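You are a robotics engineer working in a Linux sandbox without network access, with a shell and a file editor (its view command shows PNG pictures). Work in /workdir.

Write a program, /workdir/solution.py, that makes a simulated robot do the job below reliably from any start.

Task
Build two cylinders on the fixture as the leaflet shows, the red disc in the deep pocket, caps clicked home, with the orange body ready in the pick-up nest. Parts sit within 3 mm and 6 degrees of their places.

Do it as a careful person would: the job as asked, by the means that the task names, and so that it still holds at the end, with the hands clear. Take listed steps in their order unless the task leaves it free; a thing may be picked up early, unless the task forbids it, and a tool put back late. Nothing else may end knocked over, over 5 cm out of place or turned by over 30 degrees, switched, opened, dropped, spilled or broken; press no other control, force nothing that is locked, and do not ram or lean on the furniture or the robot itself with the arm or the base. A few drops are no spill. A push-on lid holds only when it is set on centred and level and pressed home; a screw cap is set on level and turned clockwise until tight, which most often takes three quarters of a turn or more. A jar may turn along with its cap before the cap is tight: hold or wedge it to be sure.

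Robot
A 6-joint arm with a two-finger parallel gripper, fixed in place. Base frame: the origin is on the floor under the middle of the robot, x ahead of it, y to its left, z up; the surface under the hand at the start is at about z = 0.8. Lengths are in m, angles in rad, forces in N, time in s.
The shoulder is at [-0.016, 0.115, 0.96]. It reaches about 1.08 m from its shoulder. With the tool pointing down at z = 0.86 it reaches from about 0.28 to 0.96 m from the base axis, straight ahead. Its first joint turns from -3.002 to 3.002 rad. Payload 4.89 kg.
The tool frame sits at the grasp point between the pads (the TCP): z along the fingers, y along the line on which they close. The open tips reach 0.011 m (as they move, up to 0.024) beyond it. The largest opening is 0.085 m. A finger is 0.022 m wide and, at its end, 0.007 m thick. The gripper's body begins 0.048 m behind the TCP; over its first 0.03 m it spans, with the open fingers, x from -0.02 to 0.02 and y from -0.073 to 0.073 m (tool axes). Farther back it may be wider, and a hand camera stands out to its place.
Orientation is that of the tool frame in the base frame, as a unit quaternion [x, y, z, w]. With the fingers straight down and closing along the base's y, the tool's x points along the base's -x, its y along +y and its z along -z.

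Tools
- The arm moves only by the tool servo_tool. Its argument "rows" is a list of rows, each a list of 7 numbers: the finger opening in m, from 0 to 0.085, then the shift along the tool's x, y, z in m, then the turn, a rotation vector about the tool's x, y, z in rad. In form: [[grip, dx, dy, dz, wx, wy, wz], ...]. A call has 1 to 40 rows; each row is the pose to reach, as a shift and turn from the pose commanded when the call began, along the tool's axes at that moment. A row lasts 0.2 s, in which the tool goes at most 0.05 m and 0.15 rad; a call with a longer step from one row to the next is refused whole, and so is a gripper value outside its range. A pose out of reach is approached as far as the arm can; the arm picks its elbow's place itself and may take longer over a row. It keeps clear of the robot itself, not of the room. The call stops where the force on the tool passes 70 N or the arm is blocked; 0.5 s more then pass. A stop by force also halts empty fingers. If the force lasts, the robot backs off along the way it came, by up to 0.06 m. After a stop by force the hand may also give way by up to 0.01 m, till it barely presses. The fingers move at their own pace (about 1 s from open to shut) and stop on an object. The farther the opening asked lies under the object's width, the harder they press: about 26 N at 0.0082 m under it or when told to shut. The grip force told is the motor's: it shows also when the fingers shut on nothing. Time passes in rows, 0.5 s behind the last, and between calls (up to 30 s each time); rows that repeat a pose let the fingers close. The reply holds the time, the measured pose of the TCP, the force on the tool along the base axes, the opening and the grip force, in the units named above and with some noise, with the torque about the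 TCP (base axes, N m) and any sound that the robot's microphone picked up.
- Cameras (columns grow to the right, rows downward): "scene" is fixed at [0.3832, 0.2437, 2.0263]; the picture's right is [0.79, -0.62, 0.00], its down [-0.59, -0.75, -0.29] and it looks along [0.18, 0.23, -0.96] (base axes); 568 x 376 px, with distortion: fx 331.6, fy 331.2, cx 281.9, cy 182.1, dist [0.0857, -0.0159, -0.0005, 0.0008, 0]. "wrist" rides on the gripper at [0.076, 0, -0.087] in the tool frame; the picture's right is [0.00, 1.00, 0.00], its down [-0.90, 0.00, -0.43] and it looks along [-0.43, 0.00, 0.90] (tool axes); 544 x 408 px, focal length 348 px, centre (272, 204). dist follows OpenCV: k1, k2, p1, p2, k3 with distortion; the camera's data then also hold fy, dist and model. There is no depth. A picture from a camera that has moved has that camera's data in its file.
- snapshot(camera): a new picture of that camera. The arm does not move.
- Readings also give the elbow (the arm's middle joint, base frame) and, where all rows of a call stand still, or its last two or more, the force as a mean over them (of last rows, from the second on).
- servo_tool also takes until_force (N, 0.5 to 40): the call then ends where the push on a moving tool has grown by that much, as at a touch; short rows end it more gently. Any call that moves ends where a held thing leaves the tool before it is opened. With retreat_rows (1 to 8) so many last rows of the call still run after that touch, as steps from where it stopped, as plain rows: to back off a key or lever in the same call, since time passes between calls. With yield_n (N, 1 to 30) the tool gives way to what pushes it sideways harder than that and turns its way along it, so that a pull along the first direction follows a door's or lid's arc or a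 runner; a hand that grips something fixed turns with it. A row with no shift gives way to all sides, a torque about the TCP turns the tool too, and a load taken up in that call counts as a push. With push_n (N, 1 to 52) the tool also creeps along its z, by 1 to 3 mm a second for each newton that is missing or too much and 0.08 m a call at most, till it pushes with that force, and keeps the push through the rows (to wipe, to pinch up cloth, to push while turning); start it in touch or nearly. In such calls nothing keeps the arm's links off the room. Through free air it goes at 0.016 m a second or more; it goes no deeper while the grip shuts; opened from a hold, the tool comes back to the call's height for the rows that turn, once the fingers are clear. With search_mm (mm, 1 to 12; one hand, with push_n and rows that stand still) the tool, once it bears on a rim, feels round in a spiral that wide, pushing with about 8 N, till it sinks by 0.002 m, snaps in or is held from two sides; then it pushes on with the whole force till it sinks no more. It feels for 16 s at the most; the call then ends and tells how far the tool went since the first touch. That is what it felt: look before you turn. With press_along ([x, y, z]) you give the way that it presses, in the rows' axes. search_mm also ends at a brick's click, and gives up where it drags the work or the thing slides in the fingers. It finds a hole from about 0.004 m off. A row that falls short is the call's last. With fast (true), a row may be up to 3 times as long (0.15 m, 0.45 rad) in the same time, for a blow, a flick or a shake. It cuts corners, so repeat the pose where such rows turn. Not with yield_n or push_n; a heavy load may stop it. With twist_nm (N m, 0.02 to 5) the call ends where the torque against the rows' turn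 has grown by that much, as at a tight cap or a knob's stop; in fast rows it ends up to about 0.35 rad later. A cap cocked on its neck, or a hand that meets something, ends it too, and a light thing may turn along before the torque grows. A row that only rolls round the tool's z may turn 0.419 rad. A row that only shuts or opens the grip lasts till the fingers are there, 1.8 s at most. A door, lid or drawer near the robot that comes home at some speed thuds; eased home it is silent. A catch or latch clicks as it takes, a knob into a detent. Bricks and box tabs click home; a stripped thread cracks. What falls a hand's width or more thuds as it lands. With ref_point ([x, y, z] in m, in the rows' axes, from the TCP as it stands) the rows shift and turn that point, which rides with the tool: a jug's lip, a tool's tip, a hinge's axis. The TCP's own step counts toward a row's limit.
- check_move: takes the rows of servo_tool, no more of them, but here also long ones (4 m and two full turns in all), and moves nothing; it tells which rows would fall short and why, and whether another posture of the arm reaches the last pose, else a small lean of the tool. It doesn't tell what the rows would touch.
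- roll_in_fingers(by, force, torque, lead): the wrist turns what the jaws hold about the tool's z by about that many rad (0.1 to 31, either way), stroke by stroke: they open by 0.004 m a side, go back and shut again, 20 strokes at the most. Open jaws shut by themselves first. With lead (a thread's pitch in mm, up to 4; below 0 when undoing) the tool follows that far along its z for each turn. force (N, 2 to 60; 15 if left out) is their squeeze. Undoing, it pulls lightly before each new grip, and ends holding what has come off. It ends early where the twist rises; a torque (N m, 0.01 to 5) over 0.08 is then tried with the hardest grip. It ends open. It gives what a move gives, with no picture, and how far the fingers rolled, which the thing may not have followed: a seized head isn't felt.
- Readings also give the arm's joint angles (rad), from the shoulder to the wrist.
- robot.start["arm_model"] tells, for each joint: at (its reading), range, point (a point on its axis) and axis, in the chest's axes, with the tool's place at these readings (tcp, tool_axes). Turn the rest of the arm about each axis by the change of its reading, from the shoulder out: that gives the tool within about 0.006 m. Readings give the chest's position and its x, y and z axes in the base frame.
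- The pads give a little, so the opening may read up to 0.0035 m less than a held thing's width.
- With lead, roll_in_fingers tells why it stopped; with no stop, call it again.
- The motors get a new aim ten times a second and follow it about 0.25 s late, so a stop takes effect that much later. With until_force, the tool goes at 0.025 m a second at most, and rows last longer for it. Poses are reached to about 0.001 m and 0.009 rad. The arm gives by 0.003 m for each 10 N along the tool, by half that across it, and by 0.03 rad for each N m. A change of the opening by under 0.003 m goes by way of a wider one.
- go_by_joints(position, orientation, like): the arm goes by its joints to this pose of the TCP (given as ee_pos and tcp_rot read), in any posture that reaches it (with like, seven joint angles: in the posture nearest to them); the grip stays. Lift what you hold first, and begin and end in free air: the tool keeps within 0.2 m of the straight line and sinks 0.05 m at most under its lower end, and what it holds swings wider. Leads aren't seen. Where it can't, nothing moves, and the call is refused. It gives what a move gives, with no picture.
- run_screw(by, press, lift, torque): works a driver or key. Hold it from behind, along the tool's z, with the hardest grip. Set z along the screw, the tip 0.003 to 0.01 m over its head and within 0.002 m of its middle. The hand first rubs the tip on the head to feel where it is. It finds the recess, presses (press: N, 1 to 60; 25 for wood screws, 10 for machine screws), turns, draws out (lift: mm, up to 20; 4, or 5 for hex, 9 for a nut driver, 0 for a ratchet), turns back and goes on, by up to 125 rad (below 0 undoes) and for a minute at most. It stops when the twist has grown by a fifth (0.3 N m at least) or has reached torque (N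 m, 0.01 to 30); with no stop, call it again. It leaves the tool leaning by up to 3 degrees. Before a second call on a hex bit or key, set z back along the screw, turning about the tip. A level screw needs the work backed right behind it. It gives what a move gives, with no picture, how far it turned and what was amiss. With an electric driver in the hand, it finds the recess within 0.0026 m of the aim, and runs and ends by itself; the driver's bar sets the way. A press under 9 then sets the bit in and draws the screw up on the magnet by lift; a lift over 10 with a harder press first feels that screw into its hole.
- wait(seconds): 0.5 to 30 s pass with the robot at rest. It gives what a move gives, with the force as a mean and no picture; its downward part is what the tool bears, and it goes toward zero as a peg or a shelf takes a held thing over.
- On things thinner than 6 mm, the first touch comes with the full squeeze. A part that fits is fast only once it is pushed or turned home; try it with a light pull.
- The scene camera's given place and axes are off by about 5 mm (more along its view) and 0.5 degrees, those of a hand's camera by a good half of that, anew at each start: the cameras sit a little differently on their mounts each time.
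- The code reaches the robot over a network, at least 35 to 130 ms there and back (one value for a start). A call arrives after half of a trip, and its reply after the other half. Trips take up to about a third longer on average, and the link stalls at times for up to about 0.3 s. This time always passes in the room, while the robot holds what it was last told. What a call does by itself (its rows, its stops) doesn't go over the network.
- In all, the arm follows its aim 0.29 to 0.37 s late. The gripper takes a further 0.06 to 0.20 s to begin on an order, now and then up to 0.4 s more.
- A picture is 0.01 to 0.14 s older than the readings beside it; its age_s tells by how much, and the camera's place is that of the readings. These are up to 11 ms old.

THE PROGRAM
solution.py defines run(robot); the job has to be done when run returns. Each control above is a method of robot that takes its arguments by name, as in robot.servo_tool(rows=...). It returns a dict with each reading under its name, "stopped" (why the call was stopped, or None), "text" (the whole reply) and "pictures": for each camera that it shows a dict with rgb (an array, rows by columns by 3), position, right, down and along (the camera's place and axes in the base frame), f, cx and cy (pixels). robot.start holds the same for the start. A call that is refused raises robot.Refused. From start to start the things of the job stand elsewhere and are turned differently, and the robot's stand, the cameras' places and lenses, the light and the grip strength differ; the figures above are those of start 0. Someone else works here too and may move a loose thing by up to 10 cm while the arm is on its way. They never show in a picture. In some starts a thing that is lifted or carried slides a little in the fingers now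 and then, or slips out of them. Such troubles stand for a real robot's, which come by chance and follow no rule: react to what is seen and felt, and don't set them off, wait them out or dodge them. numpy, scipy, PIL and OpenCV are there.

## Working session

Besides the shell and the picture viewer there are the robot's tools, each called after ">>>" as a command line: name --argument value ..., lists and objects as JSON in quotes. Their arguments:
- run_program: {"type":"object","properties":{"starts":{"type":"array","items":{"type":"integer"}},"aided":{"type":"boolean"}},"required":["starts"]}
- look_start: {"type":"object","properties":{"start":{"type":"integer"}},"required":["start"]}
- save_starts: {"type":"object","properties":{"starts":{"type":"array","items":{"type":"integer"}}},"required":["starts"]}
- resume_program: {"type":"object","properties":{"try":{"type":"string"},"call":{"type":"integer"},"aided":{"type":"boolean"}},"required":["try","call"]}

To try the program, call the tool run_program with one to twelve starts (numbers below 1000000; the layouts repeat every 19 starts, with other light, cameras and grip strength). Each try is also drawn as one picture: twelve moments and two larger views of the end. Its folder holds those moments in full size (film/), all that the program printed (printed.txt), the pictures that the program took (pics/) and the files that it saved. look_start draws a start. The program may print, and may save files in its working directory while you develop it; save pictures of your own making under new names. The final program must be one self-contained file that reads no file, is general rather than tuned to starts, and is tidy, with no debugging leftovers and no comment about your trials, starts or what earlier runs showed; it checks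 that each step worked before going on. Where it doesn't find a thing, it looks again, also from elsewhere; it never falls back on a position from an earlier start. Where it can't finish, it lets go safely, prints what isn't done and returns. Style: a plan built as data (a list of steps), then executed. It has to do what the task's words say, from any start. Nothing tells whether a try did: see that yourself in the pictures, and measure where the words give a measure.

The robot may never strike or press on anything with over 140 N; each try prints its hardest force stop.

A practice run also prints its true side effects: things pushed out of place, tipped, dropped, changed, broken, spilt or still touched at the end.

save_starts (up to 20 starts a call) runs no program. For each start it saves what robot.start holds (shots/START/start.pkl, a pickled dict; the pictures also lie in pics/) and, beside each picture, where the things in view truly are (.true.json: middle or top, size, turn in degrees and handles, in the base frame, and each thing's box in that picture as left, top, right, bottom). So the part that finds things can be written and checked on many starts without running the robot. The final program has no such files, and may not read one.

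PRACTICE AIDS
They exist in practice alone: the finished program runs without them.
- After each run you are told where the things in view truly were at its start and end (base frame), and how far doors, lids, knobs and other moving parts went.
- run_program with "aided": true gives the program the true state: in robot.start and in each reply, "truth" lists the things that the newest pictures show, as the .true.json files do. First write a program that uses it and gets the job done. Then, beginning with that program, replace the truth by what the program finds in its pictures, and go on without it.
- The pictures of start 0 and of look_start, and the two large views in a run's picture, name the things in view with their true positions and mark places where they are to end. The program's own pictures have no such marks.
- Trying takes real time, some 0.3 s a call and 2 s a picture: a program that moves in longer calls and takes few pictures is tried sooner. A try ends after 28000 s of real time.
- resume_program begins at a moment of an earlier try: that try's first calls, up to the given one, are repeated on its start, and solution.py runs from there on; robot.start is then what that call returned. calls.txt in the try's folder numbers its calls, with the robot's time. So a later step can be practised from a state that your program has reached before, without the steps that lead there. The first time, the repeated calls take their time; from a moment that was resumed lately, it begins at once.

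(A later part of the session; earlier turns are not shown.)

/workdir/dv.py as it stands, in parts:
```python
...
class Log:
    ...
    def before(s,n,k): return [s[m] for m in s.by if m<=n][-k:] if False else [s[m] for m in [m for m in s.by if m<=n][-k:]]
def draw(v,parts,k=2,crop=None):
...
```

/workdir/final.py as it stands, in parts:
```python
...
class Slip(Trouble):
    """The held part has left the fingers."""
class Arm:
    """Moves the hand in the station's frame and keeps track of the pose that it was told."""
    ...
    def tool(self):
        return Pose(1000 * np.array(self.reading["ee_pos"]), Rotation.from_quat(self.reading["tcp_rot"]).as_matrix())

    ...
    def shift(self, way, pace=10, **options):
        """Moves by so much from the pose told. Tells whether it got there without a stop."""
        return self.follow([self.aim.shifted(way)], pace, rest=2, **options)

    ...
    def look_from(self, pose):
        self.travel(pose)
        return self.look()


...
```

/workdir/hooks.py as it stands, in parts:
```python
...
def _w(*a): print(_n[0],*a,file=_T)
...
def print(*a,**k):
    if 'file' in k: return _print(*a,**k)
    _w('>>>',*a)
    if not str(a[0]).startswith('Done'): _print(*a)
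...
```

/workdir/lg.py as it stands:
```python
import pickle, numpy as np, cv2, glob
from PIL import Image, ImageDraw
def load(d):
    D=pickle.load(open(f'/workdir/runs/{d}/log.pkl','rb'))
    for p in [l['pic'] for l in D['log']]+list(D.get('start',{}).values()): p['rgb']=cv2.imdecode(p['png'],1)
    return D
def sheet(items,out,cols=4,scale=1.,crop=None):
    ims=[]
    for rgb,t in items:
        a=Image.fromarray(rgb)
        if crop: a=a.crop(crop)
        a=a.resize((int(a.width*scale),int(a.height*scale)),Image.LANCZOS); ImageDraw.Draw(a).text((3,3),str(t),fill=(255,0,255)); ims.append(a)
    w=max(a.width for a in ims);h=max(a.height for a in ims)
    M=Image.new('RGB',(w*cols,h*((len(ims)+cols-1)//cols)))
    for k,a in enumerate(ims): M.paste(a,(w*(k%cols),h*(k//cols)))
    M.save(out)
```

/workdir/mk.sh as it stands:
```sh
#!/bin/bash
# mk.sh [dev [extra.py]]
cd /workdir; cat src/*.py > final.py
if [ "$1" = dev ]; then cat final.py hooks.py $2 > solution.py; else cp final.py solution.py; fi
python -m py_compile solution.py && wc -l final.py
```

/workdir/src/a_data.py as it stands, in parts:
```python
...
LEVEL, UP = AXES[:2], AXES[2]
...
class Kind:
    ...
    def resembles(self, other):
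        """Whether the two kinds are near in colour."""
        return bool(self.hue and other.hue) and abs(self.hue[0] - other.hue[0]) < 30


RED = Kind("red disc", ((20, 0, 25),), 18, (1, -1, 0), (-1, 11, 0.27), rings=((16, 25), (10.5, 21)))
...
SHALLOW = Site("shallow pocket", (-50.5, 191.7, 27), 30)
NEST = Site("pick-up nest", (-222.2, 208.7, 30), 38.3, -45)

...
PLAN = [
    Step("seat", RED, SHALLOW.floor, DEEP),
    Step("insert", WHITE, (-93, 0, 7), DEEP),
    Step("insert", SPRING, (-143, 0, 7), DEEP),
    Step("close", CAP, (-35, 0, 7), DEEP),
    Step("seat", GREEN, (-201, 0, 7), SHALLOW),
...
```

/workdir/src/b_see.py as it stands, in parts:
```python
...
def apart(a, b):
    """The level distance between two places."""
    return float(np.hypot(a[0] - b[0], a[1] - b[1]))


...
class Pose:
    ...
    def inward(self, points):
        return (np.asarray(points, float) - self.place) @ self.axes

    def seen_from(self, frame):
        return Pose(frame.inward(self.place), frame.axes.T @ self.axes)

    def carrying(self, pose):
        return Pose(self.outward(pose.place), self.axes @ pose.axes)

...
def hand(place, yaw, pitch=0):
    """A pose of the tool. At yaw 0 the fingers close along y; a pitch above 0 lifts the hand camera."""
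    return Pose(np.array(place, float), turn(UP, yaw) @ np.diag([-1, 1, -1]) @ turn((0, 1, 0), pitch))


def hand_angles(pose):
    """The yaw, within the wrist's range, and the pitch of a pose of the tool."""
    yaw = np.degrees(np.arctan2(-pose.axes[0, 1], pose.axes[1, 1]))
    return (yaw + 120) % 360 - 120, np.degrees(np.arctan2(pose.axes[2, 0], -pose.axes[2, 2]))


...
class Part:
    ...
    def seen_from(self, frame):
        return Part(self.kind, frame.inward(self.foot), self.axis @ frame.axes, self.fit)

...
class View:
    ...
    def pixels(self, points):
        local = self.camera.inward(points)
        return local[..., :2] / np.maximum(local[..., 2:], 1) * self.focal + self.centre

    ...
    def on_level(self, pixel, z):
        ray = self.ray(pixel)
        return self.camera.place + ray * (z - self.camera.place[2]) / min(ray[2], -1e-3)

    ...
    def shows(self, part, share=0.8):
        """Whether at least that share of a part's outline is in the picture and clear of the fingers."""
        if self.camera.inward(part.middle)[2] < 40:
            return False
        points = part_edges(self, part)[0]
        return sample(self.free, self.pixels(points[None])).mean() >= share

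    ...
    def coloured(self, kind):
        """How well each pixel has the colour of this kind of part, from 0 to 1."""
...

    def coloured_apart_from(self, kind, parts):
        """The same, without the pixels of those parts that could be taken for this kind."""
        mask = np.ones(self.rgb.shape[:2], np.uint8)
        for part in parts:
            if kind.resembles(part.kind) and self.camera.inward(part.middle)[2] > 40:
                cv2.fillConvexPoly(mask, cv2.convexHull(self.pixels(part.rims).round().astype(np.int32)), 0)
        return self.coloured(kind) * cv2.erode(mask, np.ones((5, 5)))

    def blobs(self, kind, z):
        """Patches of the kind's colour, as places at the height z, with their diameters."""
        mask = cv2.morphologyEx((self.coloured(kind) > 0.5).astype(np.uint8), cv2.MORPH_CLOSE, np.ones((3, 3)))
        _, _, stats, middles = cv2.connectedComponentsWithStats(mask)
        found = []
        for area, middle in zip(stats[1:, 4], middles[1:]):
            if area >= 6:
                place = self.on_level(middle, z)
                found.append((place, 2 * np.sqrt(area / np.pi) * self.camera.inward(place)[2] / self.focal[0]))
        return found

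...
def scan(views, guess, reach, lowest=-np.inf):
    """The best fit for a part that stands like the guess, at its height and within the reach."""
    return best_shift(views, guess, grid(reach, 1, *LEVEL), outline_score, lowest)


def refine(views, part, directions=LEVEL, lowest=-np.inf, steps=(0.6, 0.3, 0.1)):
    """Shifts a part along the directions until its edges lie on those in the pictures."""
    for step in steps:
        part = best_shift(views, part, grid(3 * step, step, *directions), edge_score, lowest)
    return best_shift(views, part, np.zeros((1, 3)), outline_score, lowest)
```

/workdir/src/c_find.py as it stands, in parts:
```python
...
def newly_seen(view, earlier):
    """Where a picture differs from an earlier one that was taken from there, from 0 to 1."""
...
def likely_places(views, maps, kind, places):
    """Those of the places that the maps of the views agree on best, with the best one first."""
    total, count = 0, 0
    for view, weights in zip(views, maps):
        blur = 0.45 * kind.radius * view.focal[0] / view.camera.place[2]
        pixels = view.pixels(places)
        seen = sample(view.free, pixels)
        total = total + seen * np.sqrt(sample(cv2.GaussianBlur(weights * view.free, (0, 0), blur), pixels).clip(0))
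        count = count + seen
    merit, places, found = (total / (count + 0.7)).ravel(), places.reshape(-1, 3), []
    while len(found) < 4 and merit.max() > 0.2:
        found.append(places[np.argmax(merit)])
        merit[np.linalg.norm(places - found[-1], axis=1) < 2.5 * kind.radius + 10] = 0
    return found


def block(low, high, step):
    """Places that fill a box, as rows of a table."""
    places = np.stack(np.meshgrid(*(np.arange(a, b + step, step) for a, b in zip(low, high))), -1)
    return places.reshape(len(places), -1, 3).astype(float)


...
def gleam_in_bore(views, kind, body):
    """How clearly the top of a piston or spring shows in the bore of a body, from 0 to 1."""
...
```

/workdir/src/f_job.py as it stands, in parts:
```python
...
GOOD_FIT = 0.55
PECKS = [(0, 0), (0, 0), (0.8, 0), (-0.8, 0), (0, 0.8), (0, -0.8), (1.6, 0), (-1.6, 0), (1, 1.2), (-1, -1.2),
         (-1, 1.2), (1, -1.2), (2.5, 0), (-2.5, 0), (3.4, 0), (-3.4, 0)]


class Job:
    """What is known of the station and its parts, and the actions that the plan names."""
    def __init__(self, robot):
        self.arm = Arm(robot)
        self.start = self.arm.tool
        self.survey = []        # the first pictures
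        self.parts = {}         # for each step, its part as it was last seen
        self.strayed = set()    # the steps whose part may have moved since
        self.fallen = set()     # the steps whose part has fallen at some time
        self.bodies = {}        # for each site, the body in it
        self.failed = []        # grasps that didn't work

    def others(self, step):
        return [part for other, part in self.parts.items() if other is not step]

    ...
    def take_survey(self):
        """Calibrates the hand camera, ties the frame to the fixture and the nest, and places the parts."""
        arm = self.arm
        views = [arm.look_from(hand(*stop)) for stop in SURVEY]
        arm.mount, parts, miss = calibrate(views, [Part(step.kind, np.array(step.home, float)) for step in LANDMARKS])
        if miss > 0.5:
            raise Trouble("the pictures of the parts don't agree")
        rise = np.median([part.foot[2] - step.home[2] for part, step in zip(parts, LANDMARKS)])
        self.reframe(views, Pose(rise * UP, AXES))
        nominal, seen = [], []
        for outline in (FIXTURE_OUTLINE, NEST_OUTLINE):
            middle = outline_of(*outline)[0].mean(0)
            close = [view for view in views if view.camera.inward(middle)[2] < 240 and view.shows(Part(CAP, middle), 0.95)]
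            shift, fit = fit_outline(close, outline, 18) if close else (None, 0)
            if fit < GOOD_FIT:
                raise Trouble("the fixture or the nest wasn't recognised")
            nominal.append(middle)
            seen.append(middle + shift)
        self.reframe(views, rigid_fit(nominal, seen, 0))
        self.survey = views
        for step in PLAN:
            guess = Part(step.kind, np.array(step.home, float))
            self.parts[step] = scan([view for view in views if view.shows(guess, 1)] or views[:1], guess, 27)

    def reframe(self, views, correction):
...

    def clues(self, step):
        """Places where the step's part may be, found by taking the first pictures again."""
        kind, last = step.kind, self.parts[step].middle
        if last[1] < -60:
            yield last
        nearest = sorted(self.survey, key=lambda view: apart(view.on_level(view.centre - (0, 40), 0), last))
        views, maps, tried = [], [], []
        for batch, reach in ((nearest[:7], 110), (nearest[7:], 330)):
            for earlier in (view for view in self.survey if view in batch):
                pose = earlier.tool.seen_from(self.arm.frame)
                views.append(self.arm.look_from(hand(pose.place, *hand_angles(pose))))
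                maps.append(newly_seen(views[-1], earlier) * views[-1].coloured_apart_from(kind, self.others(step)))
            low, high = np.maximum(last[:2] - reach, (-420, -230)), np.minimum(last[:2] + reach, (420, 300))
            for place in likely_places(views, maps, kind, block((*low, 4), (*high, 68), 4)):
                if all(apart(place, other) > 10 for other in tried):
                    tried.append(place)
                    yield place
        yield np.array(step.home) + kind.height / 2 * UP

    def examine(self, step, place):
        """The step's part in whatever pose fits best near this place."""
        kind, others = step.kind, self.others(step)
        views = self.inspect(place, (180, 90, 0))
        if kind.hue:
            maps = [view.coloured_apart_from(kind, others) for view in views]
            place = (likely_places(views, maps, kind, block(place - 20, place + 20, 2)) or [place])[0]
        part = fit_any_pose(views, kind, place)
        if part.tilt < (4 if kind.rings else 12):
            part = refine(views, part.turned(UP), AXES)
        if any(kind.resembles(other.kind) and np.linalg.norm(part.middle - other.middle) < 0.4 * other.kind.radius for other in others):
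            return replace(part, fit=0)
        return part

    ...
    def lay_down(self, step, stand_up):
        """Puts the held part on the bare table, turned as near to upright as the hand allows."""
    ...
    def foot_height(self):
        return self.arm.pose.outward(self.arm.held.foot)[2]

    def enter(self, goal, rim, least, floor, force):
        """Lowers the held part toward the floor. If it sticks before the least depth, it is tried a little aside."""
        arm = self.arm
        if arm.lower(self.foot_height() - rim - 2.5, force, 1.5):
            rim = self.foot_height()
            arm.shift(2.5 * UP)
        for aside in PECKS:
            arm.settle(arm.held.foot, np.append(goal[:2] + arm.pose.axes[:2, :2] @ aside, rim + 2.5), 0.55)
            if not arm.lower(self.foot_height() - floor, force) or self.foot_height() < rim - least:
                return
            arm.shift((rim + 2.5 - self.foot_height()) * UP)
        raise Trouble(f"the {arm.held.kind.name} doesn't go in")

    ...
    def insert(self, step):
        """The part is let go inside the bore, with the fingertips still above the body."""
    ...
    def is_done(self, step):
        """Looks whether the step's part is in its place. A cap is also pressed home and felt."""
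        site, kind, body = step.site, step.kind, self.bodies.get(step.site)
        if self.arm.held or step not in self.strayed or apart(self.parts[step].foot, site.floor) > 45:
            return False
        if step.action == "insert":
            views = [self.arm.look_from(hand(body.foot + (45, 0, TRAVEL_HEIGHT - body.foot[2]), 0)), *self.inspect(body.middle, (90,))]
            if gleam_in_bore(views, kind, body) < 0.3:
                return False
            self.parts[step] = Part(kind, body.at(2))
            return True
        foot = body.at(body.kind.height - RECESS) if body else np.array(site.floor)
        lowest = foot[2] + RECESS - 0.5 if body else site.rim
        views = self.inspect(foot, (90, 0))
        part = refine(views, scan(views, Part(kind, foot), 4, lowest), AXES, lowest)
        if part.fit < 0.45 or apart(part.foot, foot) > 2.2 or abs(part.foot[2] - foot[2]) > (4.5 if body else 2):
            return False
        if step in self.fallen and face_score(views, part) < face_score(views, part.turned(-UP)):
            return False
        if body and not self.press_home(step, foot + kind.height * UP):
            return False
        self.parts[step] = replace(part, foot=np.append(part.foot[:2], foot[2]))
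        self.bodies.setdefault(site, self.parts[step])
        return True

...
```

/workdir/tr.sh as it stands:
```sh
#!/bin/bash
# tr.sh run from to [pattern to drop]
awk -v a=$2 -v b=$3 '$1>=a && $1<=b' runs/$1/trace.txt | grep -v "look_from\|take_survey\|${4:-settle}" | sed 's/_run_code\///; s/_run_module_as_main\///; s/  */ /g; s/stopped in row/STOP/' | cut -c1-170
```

```bash
cd /workdir && grep -n "^25[0-3] \|^27[3-6] \|^43[1-5] \|^51[0-4] " runs/014_start1/trace.txt | grep "look\|refine" | sed 's/  */ /g' | cut -c1-260; cat > t18.py <<'EOF'
from dv import *
L=Log('014_start1')
c=(-50.3,191.6,48)
it=[(draw(v,[],5,(c,55)),v.n) for v in L.before(276,2)+L.before(435,2)]
L=Log('014_start2')
ns=[int(l.split()[0]) for l in open('runs/014_start2/trace.txt') if 'gleam_in' in l]
it+=[(draw(v,[],5,(c,55)),v.n) for v in L.before(ns[2],2)+L.before(ns[3],2)]
sheet(it,'tmp/a.png',4,0.8)
EOF
python t18.py
```

```text
215:251 look is_done/inspect/look_from [-49.8 191.1 124.9] | green pr [-50.3 192.5 39.7] t0 | wide whi [-97.7 193.3 25.7] t0 | red disc [-98.4 192.6 26.7] t0 | yellow p [-98.4 192.6 40.7] t0
216:253 look is_done/inspect/look_from [-50. 191.9 125.7] | green pr [-50.3 192.5 39.7] t0 | wide whi [-97.7 193.3 25.7] t0 | red disc [-98.4 192.6 26.7] t0 | yellow p [-98.4 192.6 40.7] t0
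217:253 refine <green [-50.4, 192.2, 26.8] ax fit 0.97>
238:274 look _run_code/is_done/look_from [ -4.2 192.6 125.2] | green pr [-50.3 191.1 39.7] t0 | narrow b [-51.1 190.4 38.7] t0
239:276 look is_done/inspect/look_from [-50.2 192. 124.8] | green pr [-50.3 191.1 39.7] t0 | narrow b [-51.1 190.4 38.7] t0 | red disc [-98.4 192.6 26.7] t0 | yellow p [-98.4 192.6 40.7] t0
400:433 look _run_code/is_done/look_from [ -4.4 192.8 125.5] | green pr [-50.3 191.1 39.7] t0 | narrow b [-50.3 191.1 38.7] t0 | copper s [-50.3 191.1 38.7] t0
401:435 look is_done/inspect/look_from [-49.6 192.7 124.9] | green pr [-50.3 191.1 39.7] t0 | narrow b [-50.3 191.1 38.7] t0 | copper s [-50.3 191.1 38.7] t0 | wide whi [-97.7 193.3 25.7] t0 | red disc [-98.4 192.6 26.7] t0 | yellow p [-98.4 192.6 40.7] t0
477:512 look is_done/inspect/look_from [-49.1 191.2 134. ] | green pr [-50.3 191.1 39.7] t0 | narrow b [-50.3 191.1 38.7] t0 | yellow p [-50.3 192.5 56.7] t0 | wide whi [-97.7 193.3 25.7] t0 | red disc [-98.4 192.6 26.7] t0 | yellow p [-98.4 192.6 40.7] t0
478:514 look is_done/inspect/look_from [-49.5 191.7 132.7] | green pr [-50.3 191.1 39.7] t0 | yellow p [-50.3 192.5 56.7] t0 | wide whi [-97.7 193.3 25.7] t0 | red disc [-98.4 192.6 26.7] t0 | yellow p [-98.4 192.6 40.7] t0
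479:514 refine <yellow [-50.3, 192.1, 51.0] ax fit 1.00>
```

View /workdir/tmp/a.png

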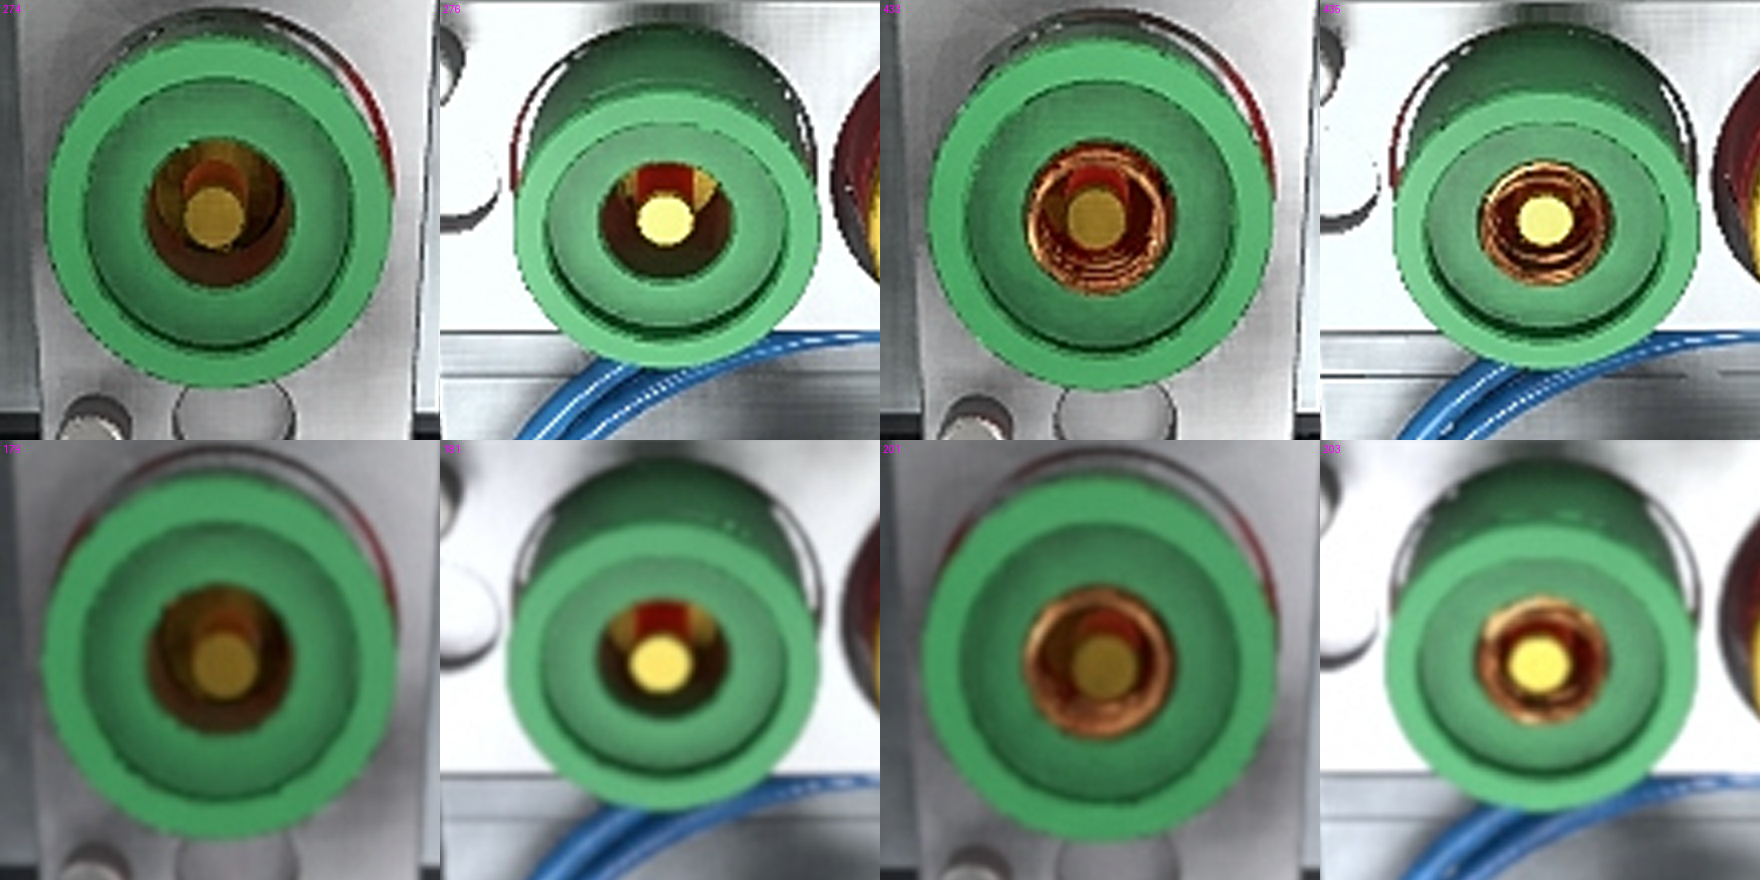

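```bash
cd /workdir && ./tr.sh 014_start9 206 228 "xxxx" | cut -c1-190; cat > t19.py <<'EOF'
import re,sys,glob,numpy as np
np.set_printoptions(suppress=True,precision=1,linewidth=200)
for f in sorted(glob.glob(f'runs/{sys.argv[1]}_*/trace.txt')):
    prev=None; out=[]; pk=[]; n=0
    for l in open(f):
        m=re.search(r'foot \[([^\]]*)\]',l)
        if 'Done' in l: pk.append(n); n=0
        if not m: continue
        p=np.array(m.group(1).split(),float)
        if 'enter/lower' in l and prev is not None and last and ('enter/' in last):
            out.append(p[:2]-prev[:2]); n+=1
        prev=p; last=l
    out=np.array(out); print(f.split('/')[1],pk,'mean',out.mean(0),'sd',out.std(0),'max %.1f'%np.linalg.norm(out,axis=1).max())
EOF
python t19.py 014
```

```text
209 refine <yellow [35.4, 0.7, 6.4] ax fit 0.99>
209 locate -> <yellow [35.4, 0.7, 7.0] ax fit 0.99> 
209 plan_grasp -> <grasp [35.4 0.7 34. ] [-45. 0.] op 52 w 40 sure True cost -1.1> 
210 pick/travel/go t 377.2 [35.5 1.6 44.8] [-45.1 -0.3] F [ 0.1 0.1 -0.2] w 52.4 
211 pick/settle/shift t 378.5 [35.5 1.6 44.9] [-45.1 -0.3] F [-0. 0.1 0.2] w 52.4 
212 pick/settle/shift t 379.7 [36.1 0.7 44.6] [-45.1 -0.3] F [-0.1 -0.1 0.1] w 52.4 
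213 look pick/confirm [36.1 0.7 44.6] | yellow p [34.8 1.1 11.2] t0
214 pick/lower/shift t 381.8 [36. 0.6 33.7] [-45.1 -0.3] F [-0.1 0.3 -0. ] w 52.4 
215 pick/grip t 383.8 [35.7 1.1 33.7] [-45.1 -0.3] F [-0.1 0.2 0. ] w 39.6 
216 bring/carry/shift t 385.9 [35.5 -0.3 88. ] [-45.1 -0.3] foot [35.7 -0.3 61.3] F [0.1 0.1 0.3] w 39.6 
217 bring/carry/go t 390.0 [-50.2 192.7 88. ] [-0.1 -0.1] foot [-50.2 192.8 61.3] F [ 0.1 0.3 -0.2] w 39.6 
218 look close/bring/sight_held [-50.2 192.7 88. ] | narrow b [-50.2 192.3 38.2] t0 inhand [ 0.1 -0.5 49.8] | green pr [-51. 191.6 39.2] t0 inhand [ 0.8 -1.2 48.8] | yell
218 >>> The yellow cap has slid in the fingers.
218 slid <yellow [0.04, -0.0, 26.71] ax [-0.01, 0.0, -1.0] fit 0.99> <yellow [0.04, -0.0, 28.21] ax [-0.01, -0.0, -1.0] fit 3.89>
219 close/bring/go t 391.7 [-50.3 193.1 89.9] [-0.2 -0.7] foot [-50. 193.1 61.7] F [ 0. 0.1 -0.1] w 39.6 
220 bring/settle/shift t 392.9 [-50.3 193.1 89.9] [-0.2 -0.7] foot [-50. 193.1 61.7] F [-0.2 -0.1 -0.1] w 39.6 
221 bring/settle/shift t 394.2 [-51.1 192.3 90.6] [-0.2 -0.7] foot [-50.8 192.4 62.4] F [0.3 0.1 0.1] w 39.6 
222 enter/lower/shift t 396.3 [-50.9 191.3 83.3] [-0.2 -0.7] foot [-50.6 191.3 55.1] F [-0.1 0.3 0. ] w 39.6 
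223 enter/settle/shift t 397.6 [-50. 191.8 83.6] [-0.2 -0.7] foot [-49.7 191.8 55.4] F [-0.3 0.3 -0.2] w 39.6 
224 enter/settle/shift t 398.8 [-50. 191.8 83.6] [-0.2 -0.7] foot [-49.7 191.8 55.4] F [-0.1 -0.1 0.2] w 39.6 
225 enter/settle/shift t 400.1 [-51.5 192.2 83.3] [-0.2 -0.7] foot [-51.2 192.2 55.1] F [-0.3 0.1 0. ] w 39.6 
226 enter/settle/shift t 401.4 [-51.5 192.2 83.3] [-0.2 -0.7] foot [-51.2 192.2 55.1] F [-0.1 0. -0.1] w 39.6 
227 enter/settle/shift t 402.6 [-50.1 191.8 83.2] [-0.2 -0.7] foot [-49.8 191.8 55. ] F [-0.1 -0.2 -0.3] w 39.6 
228 enter/lower/shift t 405.5 [-50. 192. 76.4] [-0.2 -0.6] foot [-49.8 192. 48.2] F [-0.1 -0.4 1.9] w 39.6 
014_start1 [1, 1, 1, 1, 1, 1, 28, 1, 1] mean [0.1 0.1] sd [0.3 0.4] max 1.1
014_start2 [1, 1, 1, 1, 1, 1, 1, 1, 3] mean [-0.1  0.2] sd [0.3 0.3] max 1.0
014_start3 [1, 1, 1, 1, 1, 1, 1, 1, 1] mean [ 0.1 -0.4] sd [0.5 0.6] max 1.3
014_start4 [1, 1, 1, 1, 1, 1, 2, 1, 1] mean [-0.1  0.3] sd [0.5 0.3] max 1.2
014_start6 [1, 2, 1, 1, 5, 1, 3, 1, 1] mean [0.2 0.3] sd [0.6 0.5] max 1.6
014_start7 [1, 1, 1, 1, 1, 2, 1, 1, 2] mean [0. 0.] sd [0.6 0.9] max 2.2
014_start8 [2, 2, 1, 1, 1, 1, 2, 1, 3] mean [0. 0.] sd [0.5 0.8] max 1.7
014_start9 [1, 3, 1, 1, 1, 1, 1, 1, 1] mean [0.  0.1] sd [0.3 0.4] max 1.2
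```

```bash
cd /workdir && cat > t20.py <<'EOF'
import re,sys,glob,numpy as np
R={0:[],4:[],8:[]}
for f in sorted(sum((glob.glob(f'runs/{a}_*/trace.txt') for a in sys.argv[1:]),[])):
    k=0; cur=[]; last=''; ref=''
    for l in open(f):
        m=re.search(r'foot \[([^\]]*)\]',l)
        if 'refine' in l: ref=re.search(r'\[([^\]]*)\]',l).group(1)
        if 'Done' in l:
            if k in R: R[k].append(f.split('/')[1][4:]+' '+' | '.join(cur[-5:])+'  => '+ref)
            k+=1; cur=[]
        if not m: continue
        if 'enter/lower' in l and 'enter/' in last: cur.append(' '.join(m.group(1).split()))
        last=l
for k in R: print(k); print('\n'.join(R[k]))
EOF
python t20.py 014
```

```text
0
start1 -98.9 192. 13.8  => -98.6, 192.0, 13.7
start2 -98.4 191.9 14.1  => -98.3, 191.8, 13.6
start3 -97.7 191.1 14.1  => -97.7, 191.6, 13.7
start4 -98.1 191.8 14.1  => -98.0, 192.2, 13.9
start6 -98.3 192.1 15.6  => -97.9, 191.5, 13.8
start7 -98.4 192.3 14.  => -98.3, 192.5, 13.8
start8 -98.1 191.8 26.8 | -98.6 193. 13.8  => -98.4, 192.1, 13.5
start9 -98. 191.8 14.  => -98.0, 191.2, 13.7
4
start1 -50.4 192.2 27.2  => -50.4, 192.2, 26.8
start2 -50.3 191.4 27.2  => -50.2, 191.4, 26.3
start3 -50.1 190.7 27.1  => -50.4, 190.9, 26.8
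start4 -50.1 191.4 26.9  => -49.7, 191.8, 26.6
start6 -50.7 191.8 28.5 | -50.2 192.1 28.9 | -50.9 192.4 28.6 | -49.5 191.7 30.7 | -50.9 192.2 28.4  => -51.5, 191.4, 26.9
start7 -51.1 191.4 27.  => -51.2, 191.7, 26.8
start8 -50.3 191.5 27.  => -50.9, 190.9, 26.9
start9 -50.4 192.5 27.  => -50.4, 192.0, 26.8
8
start1 -222.2 209.3 29.5  => -222.3, 209.3, 29.5
start2 -222.3 208.8 38.4 | -222.3 208.5 38.5 | -222.9 209.2 29.3  => -223.2, 208.9, 29.1
start3 -223.2 208.7 29.4  => -223.0, 209.1, 29.5
start4 -222.5 209.6 29.3  => -222.2, 210.0, 29.0
start6 -223.1 209.6 29.4  => -223.3, 209.1, 29.5
start7 -222.1 208.6 38.7 | -221.6 210. 29.9  => -221.9, 209.9, 29.1
start8 -222.4 207.7 38.6 | -222.1 208. 38.6 | -222.1 210.8 29.5  => -222.2, 210.5, 28.9
start9 -222.6 208.8 29.8  => -222.5, 209.0, 29.1
```

View /workdir/runs/014_start1/film.png

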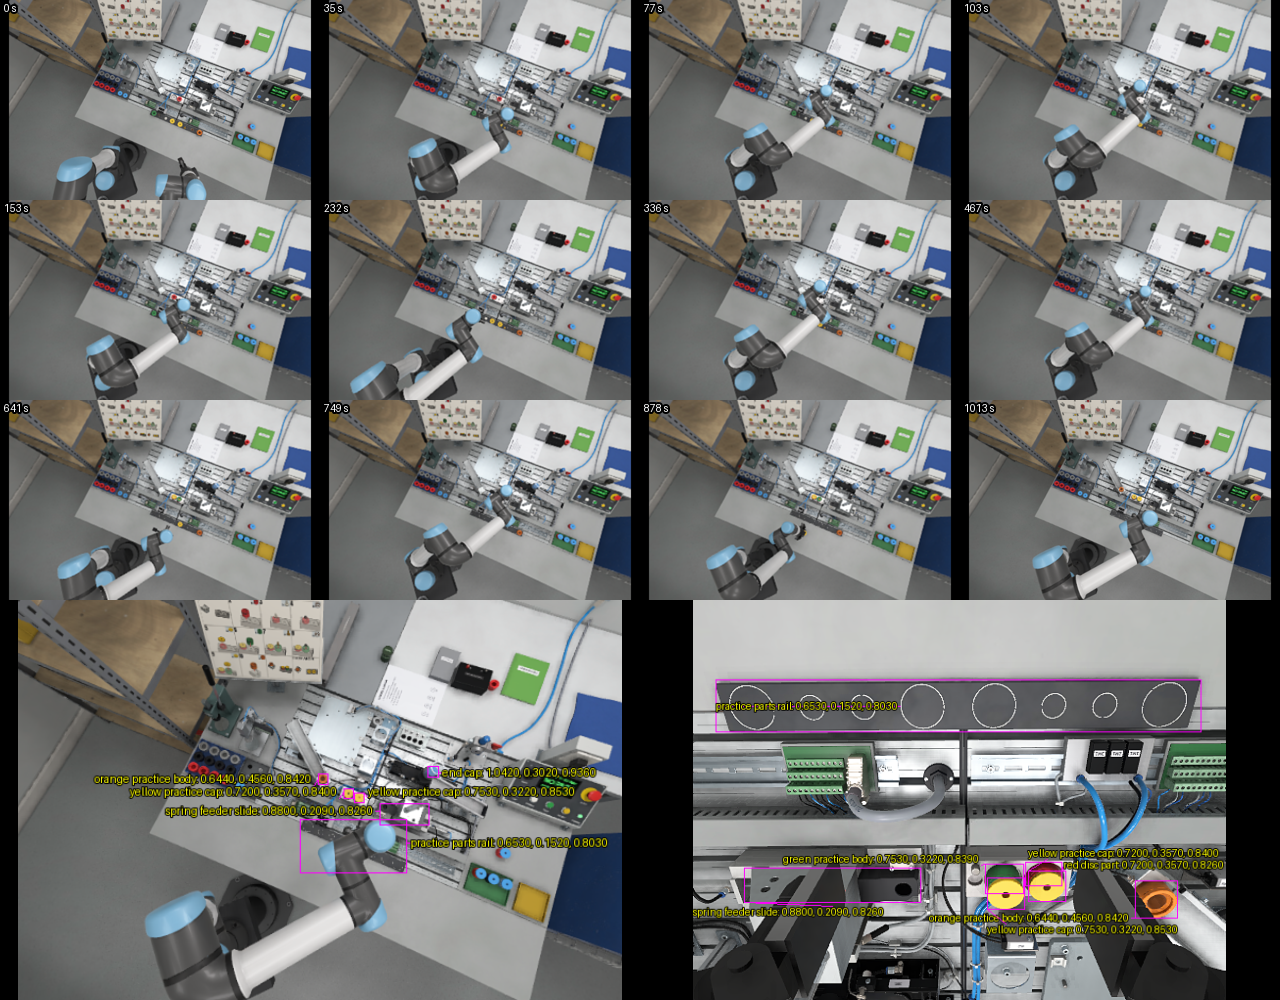

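```bash
cd /workdir && ./tr.sh 014_start6 47 66 "xxxx" | cut -c1-150; ./tr.sh 014_start6 160 200 "xxxx" | grep -v refine | cut -c1-150; grep -n "stopped" runs/014_start6/calls.txt | head -3; sed -n 60,62p runs/014_start6/calls.txt | cut -c1-400
```

```text
47 pick/settle/shift t 75.4 [-51.3 192. 80.6] [-0.1 0.1] F [-0. -0.2 0. ] w 52.5 
48 look pick/confirm [-51.3 192. 80.6] | red disc [-50.7 192.2 39.6] t0
49 pick/lower/shift t 77.6 [-50.8 190.6 66.4] [-0.1 0.1] F [ 0.2 -0.1 -0.2] w 52.5 
50 pick/settle/shift t 78.8 [-50.4 191.6 67.6] [-0.1 0.1] F [ 0.3 -0.1 -0.2] w 52.5 
51 pick/grip t 81.0 [-49.7 191.6 67.8] [-0.1 0.1] F [-0.1 0.5 0.1] w 39.8 
52 bring/carry/shift t 82.5 [-50.5 192.1 80.4] [-0.1 0.1] foot [-51.2 192.1 39.6] F [-0.2 -0.1 -0.1] w 39.8 
53 bring/carry/go t 84.3 [-97.3 192.1 79.5] [-0.1 0.1] foot [-98.1 192.1 38.7] F [-0. -0. -0.1] w 39.8 
54 look seat/bring/sight_held [-97.3 192.1 79.5] | red disc [-97.4 192.2 52.6] t0 inhand [ 0. 0.1 26.9]
54 >>> The red disc has slid in the fingers.
54 slid <red di [0.7, 0.0, 40.85] ax [0.0, 0.0, -1.0] fit 0.94> <red di [0.7, 0.0, 39.0] ax [0.0, -0.0, -1.0] fit 3.57>
55 seat/bring/go t 85.9 [-97.2 192.1 79.5] [-0.1 0.1] foot [-98. 192. 40.5] F [-0.4 -0. -0. ] w 39.8 
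56 enter/lower/shift t 88.1 [-97.4 190.9 71.4] [-0.1 0.1] foot [-98.1 190.9 32.4] F [-0.1 -0.1 -0.2] w 39.8 
57 enter/settle/shift t 89.3 [-98. 191.9 71.3] [-0.1 0.1] foot [-98.8 191.8 32.3] F [ 0.2 -0.1 -0. ] w 39.8 
58 enter/settle/shift t 90.6 [-98. 191.9 71.3] [-0.1 0.1] foot [-98.8 191.8 32.3] F [ 0.2 0.2 -0.5] w 39.8 
59 enter/settle/shift t 91.8 [-97.2 191.8 70.1] [-0.1 0.1] foot [-98. 191.8 31.1] F [ 0.1 -0.1 -0.5] w 39.8 
60 enter/settle/shift t 93.0 [-97.1 191.9 71.9] [-0.1 0.1] foot [-97.9 191.8 32.9] F [-0.1 -0.1 -0.1] w 39.8 
61 enter/lower/shift t 97.8 [-97.5 192.1 54.6] [-0.1 0.1] foot [-98.3 192.1 15.6] F [0.9 0. 0.3] w 39.8 STOP 21: the force o 
62 let_go/release/grip t 99.4 [-97.4 192.1 54.6] [-0.1 0.1] F [ 0.1 0.2 -0. ] w 48.0 
162 locate -> <green [-201.8, 0.2, 7.0] ax fit 0.99> 
162 plan_grasp -> <grasp [-201.8 0.2 41.5] [-15. 0.] op 52 w 40 sure True cost -3.0> 
163 pick/travel/go t 272.1 [-200.3 -1.3 59.2] [-14.8 -0.1] F [0.1 0.1 0.1] w 52.0 
164 pick/settle/shift t 273.4 [-201.3 0.2 59.5] [-14.8 -0.1] F [0.3 0.2 0. ] w 52.0 
165 look pick/confirm [-201.3 0.2 59.5] | green pr [-201.4 0.6 19.6] t0
166 pick/lower/shift t 275.9 [-201.3 1.3 40.1] [-14.8 -0.1] F [ 0.1 0. -0.1] w 52.0 
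167 pick/settle/shift t 277.1 [-201.6 0.4 41.3] [-14.8 -0.1] F [ 0. -0.2 -0.2] w 52.0 
168 pick/grip t 279.0 [-201.5 0.4 41.4] [-14.8 -0.1] F [ 0.1 0.2 -0.1] w 39.8 
169 bring/carry/shift t 280.6 [-202.5 1.5 76.4] [-14.8 -0.1] foot [-202.7 1.7 42. ] F [-0.1 -0.2 -0.4] w 39.8 
170 bring/carry/go t 285.3 [-48.6 192.6 77.6] [-0.1 -0.4] foot [-48.7 193. 43.2] F [0. 0.2 0. ] w 39.8 
171 look seat/bring/sight_held [-48.6 192.6 77.6] | green pr [-48.6 192.9 54.6] t0 inhand [ 0.1 0. 23. ]
172 seat/bring/go t 286.9 [-48.8 192.4 73.3] [-0.1 -0.4] foot [-48.9 192.8 38.9] F [ 0.1 0.2 -0.3] w 39.8 
173 bring/settle/shift t 288.1 [-50.1 191.5 74.9] [-0.1 -0.4] foot [-50.2 191.9 40.5] F [ 0.3 0.1 -0.3] w 39.8 
174 enter/lower/shift t 290.3 [-50.3 191.9 66.4] [-0.1 -0.4] foot [-50.4 192.3 32. ] F [ 0. 0.3 -0.1] w 39.8 
175 enter/settle/shift t 291.6 [-50.3 191.9 66.4] [-0.1 -0.4] foot [-50.4 192.3 32. ] F [-0.2 0.1 0.1] w 39.8 
176 enter/settle/shift t 292.9 [-50.3 191.9 66.4] [-0.1 -0.4] foot [-50.4 192.3 32. ] F [ 0.1 0.3 -0.1] w 39.8 
177 enter/settle/shift t 294.1 [-50.3 190.9 66.3] [-0.1 -0.4] foot [-50.4 191.3 31.9] F [ 0.1 0.1 -0.1] w 39.8 
178 enter/lower/shift t 296.2 [-50.5 191.5 62.9] [ 0. -0.1] foot [-50.7 191.8 28.5] F [ 0.8 -0.5 -0.2] w 39.8 STOP 8: the force on 
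179 seat/enter/shift t 297.5 [-51.6 191.7 66.1] [ 0. -0.1] foot [-51.9 191.9 31.7] F [ 0.2 0.2 -0.2] w 39.8 
180 enter/settle/shift t 298.7 [-50.4 190.6 67.1] [ 0. -0.1] foot [-50.7 190.9 32.7] F [ 0.2 0.1 -0.3] w 39.8 
181 enter/settle/shift t 300.0 [-50.5 191.6 67. ] [ 0. -0.1] foot [-50.8 191.9 32.6] F [-0. 0.2 -0.1] w 39.8 
182 enter/lower/shift t 302.4 [-49.9 191.8 63.3] [ 0. -0.1] foot [-50.2 192.1 28.9] F [-0.3 0.9 0.5] w 39.8 STOP 9: the force on 
183 seat/enter/shift t 303.6 [-48.8 191.5 67.1] [ 0. -0.2] foot [-49. 191.8 32.7] F [-0.2 0.2 0.1] w 39.8 
184 enter/settle/shift t 304.8 [-51.7 191. 66.9] [ 0. -0.1] foot [-52. 191.2 32.5] F [0.1 0.4 0.1] w 39.8 
185 enter/settle/shift t 306.1 [-51.9 192. 66.7] [ 0. -0.1] foot [-52.1 192.2 32.3] F [-0.2 -0. -0.1] w 39.8 
186 enter/settle/shift t 307.3 [-50.8 191. 67. ] [ 0. -0.2] foot [-50.9 191.2 32.6] F [-0.3 -0.5 -0. ] w 39.8 
187 enter/settle/shift t 308.5 [-50.9 192. 67.8] [ 0. -0.1] foot [-51.2 192.2 33.4] F [ 0.2 0.1 -0.2] w 39.8 
188 enter/lower/shift t 310.8 [-50.8 192.1 63. ] [ 0. -0.2] foot [-50.9 192.4 28.6] F [0.5 0.1 0.6] w 39.8 STOP 8: the force on 
189 seat/enter/shift t 312.0 [-50.7 190.9 67.2] [ 0. -0.1] foot [-50.9 191.1 32.8] F [ 0.1 0.1 -0.4] w 39.8 
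190 enter/settle/shift t 313.2 [-50.7 192.2 67.2] [ 0. -0.1] foot [-50.9 192.4 32.8] F [ 0.1 0.1 -0.1] w 39.8 
191 enter/settle/shift t 314.5 [-49.8 191.8 66.8] [ 0. -0.1] foot [-50. 192.1 32.4] F [ 0. -0.1 -0.6] w 39.8 
192 enter/lower/shift t 316.2 [-49.3 191.5 65.1] [ 0. -0.1] foot [-49.5 191.7 30.7] F [-0.1 0. -0.5] w 39.8 STOP 6: the force on 
193 seat/enter/shift t 317.5 [-48.9 191.7 67. ] [ 0. -0.1] foot [-49.2 191.9 32.6] F [ 0.2 -0. -0.1] w 39.8 
194 enter/settle/shift t 318.7 [-50.2 191.8 67. ] [ 0. -0.1] foot [-50.4 192.1 32.6] F [ 0.2 -0. -0.1] w 39.8 
195 enter/lower/shift t 321.1 [-50.6 192. 62.8] [ 0. -0.1] foot [-50.9 192.2 28.4] F [ 0.1 -0.1 0.3] w 39.8 STOP 9: the force on 
196 let_go/release/grip t 322.9 [-51.5 191.9 63. ] [ 0. -0.1] F [-0.1 0. 0. ] w 48.4 
60 93.0 s servo_tool
61 97.8 s servo_tool
62 99.4 s servo_tool
```

```bash
cd /workdir && python - <<'EOF'
def sub(path,old,new,count=1):
    s=open(path).read(); assert s.count(old)>=1,(path,old[:60]); open(path,'w').write(s.replace(old,new,count))
f='src/f_job.py'
sub('src/a_data.py','(-222.2, 208.7, 30), 38.3','(-222.5, 209.6, 29.4), 38.3')
sub(f,'''PECKS = [(0, 0), (0, 0), (0.8, 0), (-0.8, 0), (0, 0.8), (0, -0.8), (1.6, 0), (-1.6, 0), (1, 1.2), (-1, -1.2),
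         (-1, 1.2), (1, -1.2), (2.5, 0), (-2.5, 0), (3.4, 0), (-3.4, 0)]
''','''

def peck_pattern():
    """Shifts to try, in the tool's x and y: rings round the aim, then along the pads, where a part can slide."""
    for radius, count in ((0, 1), (0.8, 6), (1.5, 10), (2.3, 12), (3.2, 2), (4, 2), (5, 2)):
        yield np.zeros(2)
        for angle in np.linspace(0, 2 * np.pi, count, endpoint=False):
            yield radius * np.array([np.cos(angle), np.sin(angle)])
''')
sub(f,"for aside in PECKS:","for aside in peck_pattern():")
sub(f,'''            arm.shift((rim + 2.5 - self.foot_height()) * UP)
''','''            rim = max(rim, self.foot_height())
            arm.shift((rim + 2.5 - self.foot_height()) * UP)
''')
sub(f,'''        self.parts = {}         # for each step, its part as it was last seen
''','''        self.surveyed = {}      # for each step, its part as those pictures show it
        self.parts = {}         # for each step, its part as it was last seen
''')
sub(f,'''            self.parts[step] = scan([view for view in views if view.shows(guess, 1)] or views[:1], guess, 27)
''','''            self.surveyed[step] = scan([view for view in views if view.shows(guess, 1)] or views[:1], guess, 27)
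        self.parts = dict(self.surveyed)
''')
i=open(f).read(); a=i.index('    def clues('); b=i.index('    def examine(')
open(f,'w').write(i[:a]+'''    def clues(self, step):
        """Places where the step's part may be, found by taking the first pictures again."""
        kind, last, first = step.kind, self.parts[step].middle, self.surveyed[step]
        if last[1] < -60:
            yield last
        taken = [self.surveyed[other] for other in PLAN[:PLAN.index(step)]]
        nearest = sorted(self.survey, key=lambda view: apart(view.on_level(view.centre - (0, 40), 0), last))
        views, maps, tried = [], [], []
        for batch, reach in ((nearest[:7], 140), (nearest[7:], 330)):
            for earlier in (view for view in self.survey if view in batch):
                pose = earlier.tool.seen_from(self.arm.frame)
                view = self.arm.look_from(hand(pose.place, *hand_angles(pose)))
                views.append(view)
                maps.append(newly_seen(view, earlier) * view.coloured_apart_from(kind, self.others(step))
                            * (1 if kind.hue else 0.2 + 0.8 * view.outside(taken, 41)))
            low, high = np.maximum(last[:2] - reach, (-420, -230)), np.minimum(last[:2] + reach, (420, 300))
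            places = likely_places(views, maps, kind, block((*low, 4), (*high, 68), 4))
            showing = [view for view in views if view.shows(first)]
            if showing and scan(showing, first, 8).fit > GOOD_FIT:
                places.insert(0, first.middle)
            for place in places:
                if all(apart(place, other) > 10 for other in tried):
                    tried.append(place)
                    yield place
        yield np.array(step.home) + kind.height / 2 * UP

'''+i[b:])
sub(f,'''            if gleam_in_bore(views, kind, body) < 0.3:
                return False
''','''            seen = refine(views, body, LEVEL, site.rim)
            if seen.fit < 0.45 or gleam_in_bore(views, kind, body) < 0.3:
                return False
            self.bodies[site] = seen
''')
s=open('src/b_see.py').read(); a=s.index('    def coloured_apart_from'); b=s.index('    def blobs')
open('src/b_see.py','w').write(s[:a]+'''    def outside(self, parts, border):
        """1 where the picture is clear of these parts by a border of about half so many pixels."""
        mask = np.ones(self.rgb.shape[:2], np.uint8)
        for part in parts:
            if self.camera.inward(part.middle)[2] > 40:
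                cv2.fillConvexPoly(mask, cv2.convexHull(self.pixels(part.rims).round().astype(np.int32)), 0)
        return cv2.erode(mask, np.ones((border, border))).astype(np.float32)

    def coloured_apart_from(self, kind, parts):
        """The kind's colour, without those of the parts that could be taken for this kind."""
        return self.coloured(kind) * self.outside([part for part in parts if kind.resembles(part.kind)], 5)

'''+s[b:])
sub('src/c_find.py','len(found) < 4','len(found) < 5')
EOF
cat > drops.py <<'EOF'

# ---- practice only: let go of the part on purpose somewhere on its way, to exercise the recovery
_rng=np.random.default_rng(); _dropped=set(); _armed=[None]
_DROP=lambda step: True
_c0=Job.carry
def _carry(s,step,goal,yaw):
    if step not in _dropped and _DROP(step) and step.kind is not RED: _dropped.add(step); _armed[0]=step
    return _c0(s,step,goal,yaw)
Job.carry=_carry
_g0=Arm.go
def _go(s,*poses,pace=35):
    if not _armed[0] or not s.held: return _g0(s,*poses,pace=pace)
    step=_armed[0]; _armed[0]=None
    corners=[np.append(p.place,hand_angles(p)) for p in (s.aim,*poses)]; path=[]
    for a,b in zip(corners,corners[1:]):
        n=int(max(np.linalg.norm(b[:3]-a[:3])/pace,np.abs(b[3:]-a[3:]).sum()/7))+1
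        path+=[hand(v[:3],*v[3:]) for v in np.linspace(a,b,n+1)[1:]]
    ok=[i for i,p in enumerate(path) if p.place[1]>10 or _rng.random()<.3]
    k=int(_rng.choice(ok[:-1])); path=(path+path[-1:]*4)[:k+4]
    rows=[[0 if i<k else min(s.width+14,85)/1000,*(q.place/1000),*Rotation.from_matrix(q.axes).as_rotvec()] for i,q in enumerate(p.seen_from(s.aim) for p in path)]
    _n[0]+=1; s.reading=s.robot.servo_tool(rows=np.array(rows).tolist()); s.told=s.frame.carrying(path[-1]) if not s.reading['stopped'] else s.tool; s.held=None
    _w('DROP at',path[k].place,s.reading['stopped'])
    raise Slip(f'DROP {step.kind.name} at {path[k].place}')
Arm.go=_go
_pf2=Job.perform; _skip=set()
def _perform2(s,step):
    if step.site in _skip: return True
    if not _pf2(s,step):
        print('FAILED',step)
        if s.arm.held: s.lay_down(step,True)
        if step.action=='seat': _skip.add(step.site)
    return True
Job.perform=_perform2
ATTEMPTS=7
EOF
./mk.sh dev drops.py
```

```text
1327 final.py
```

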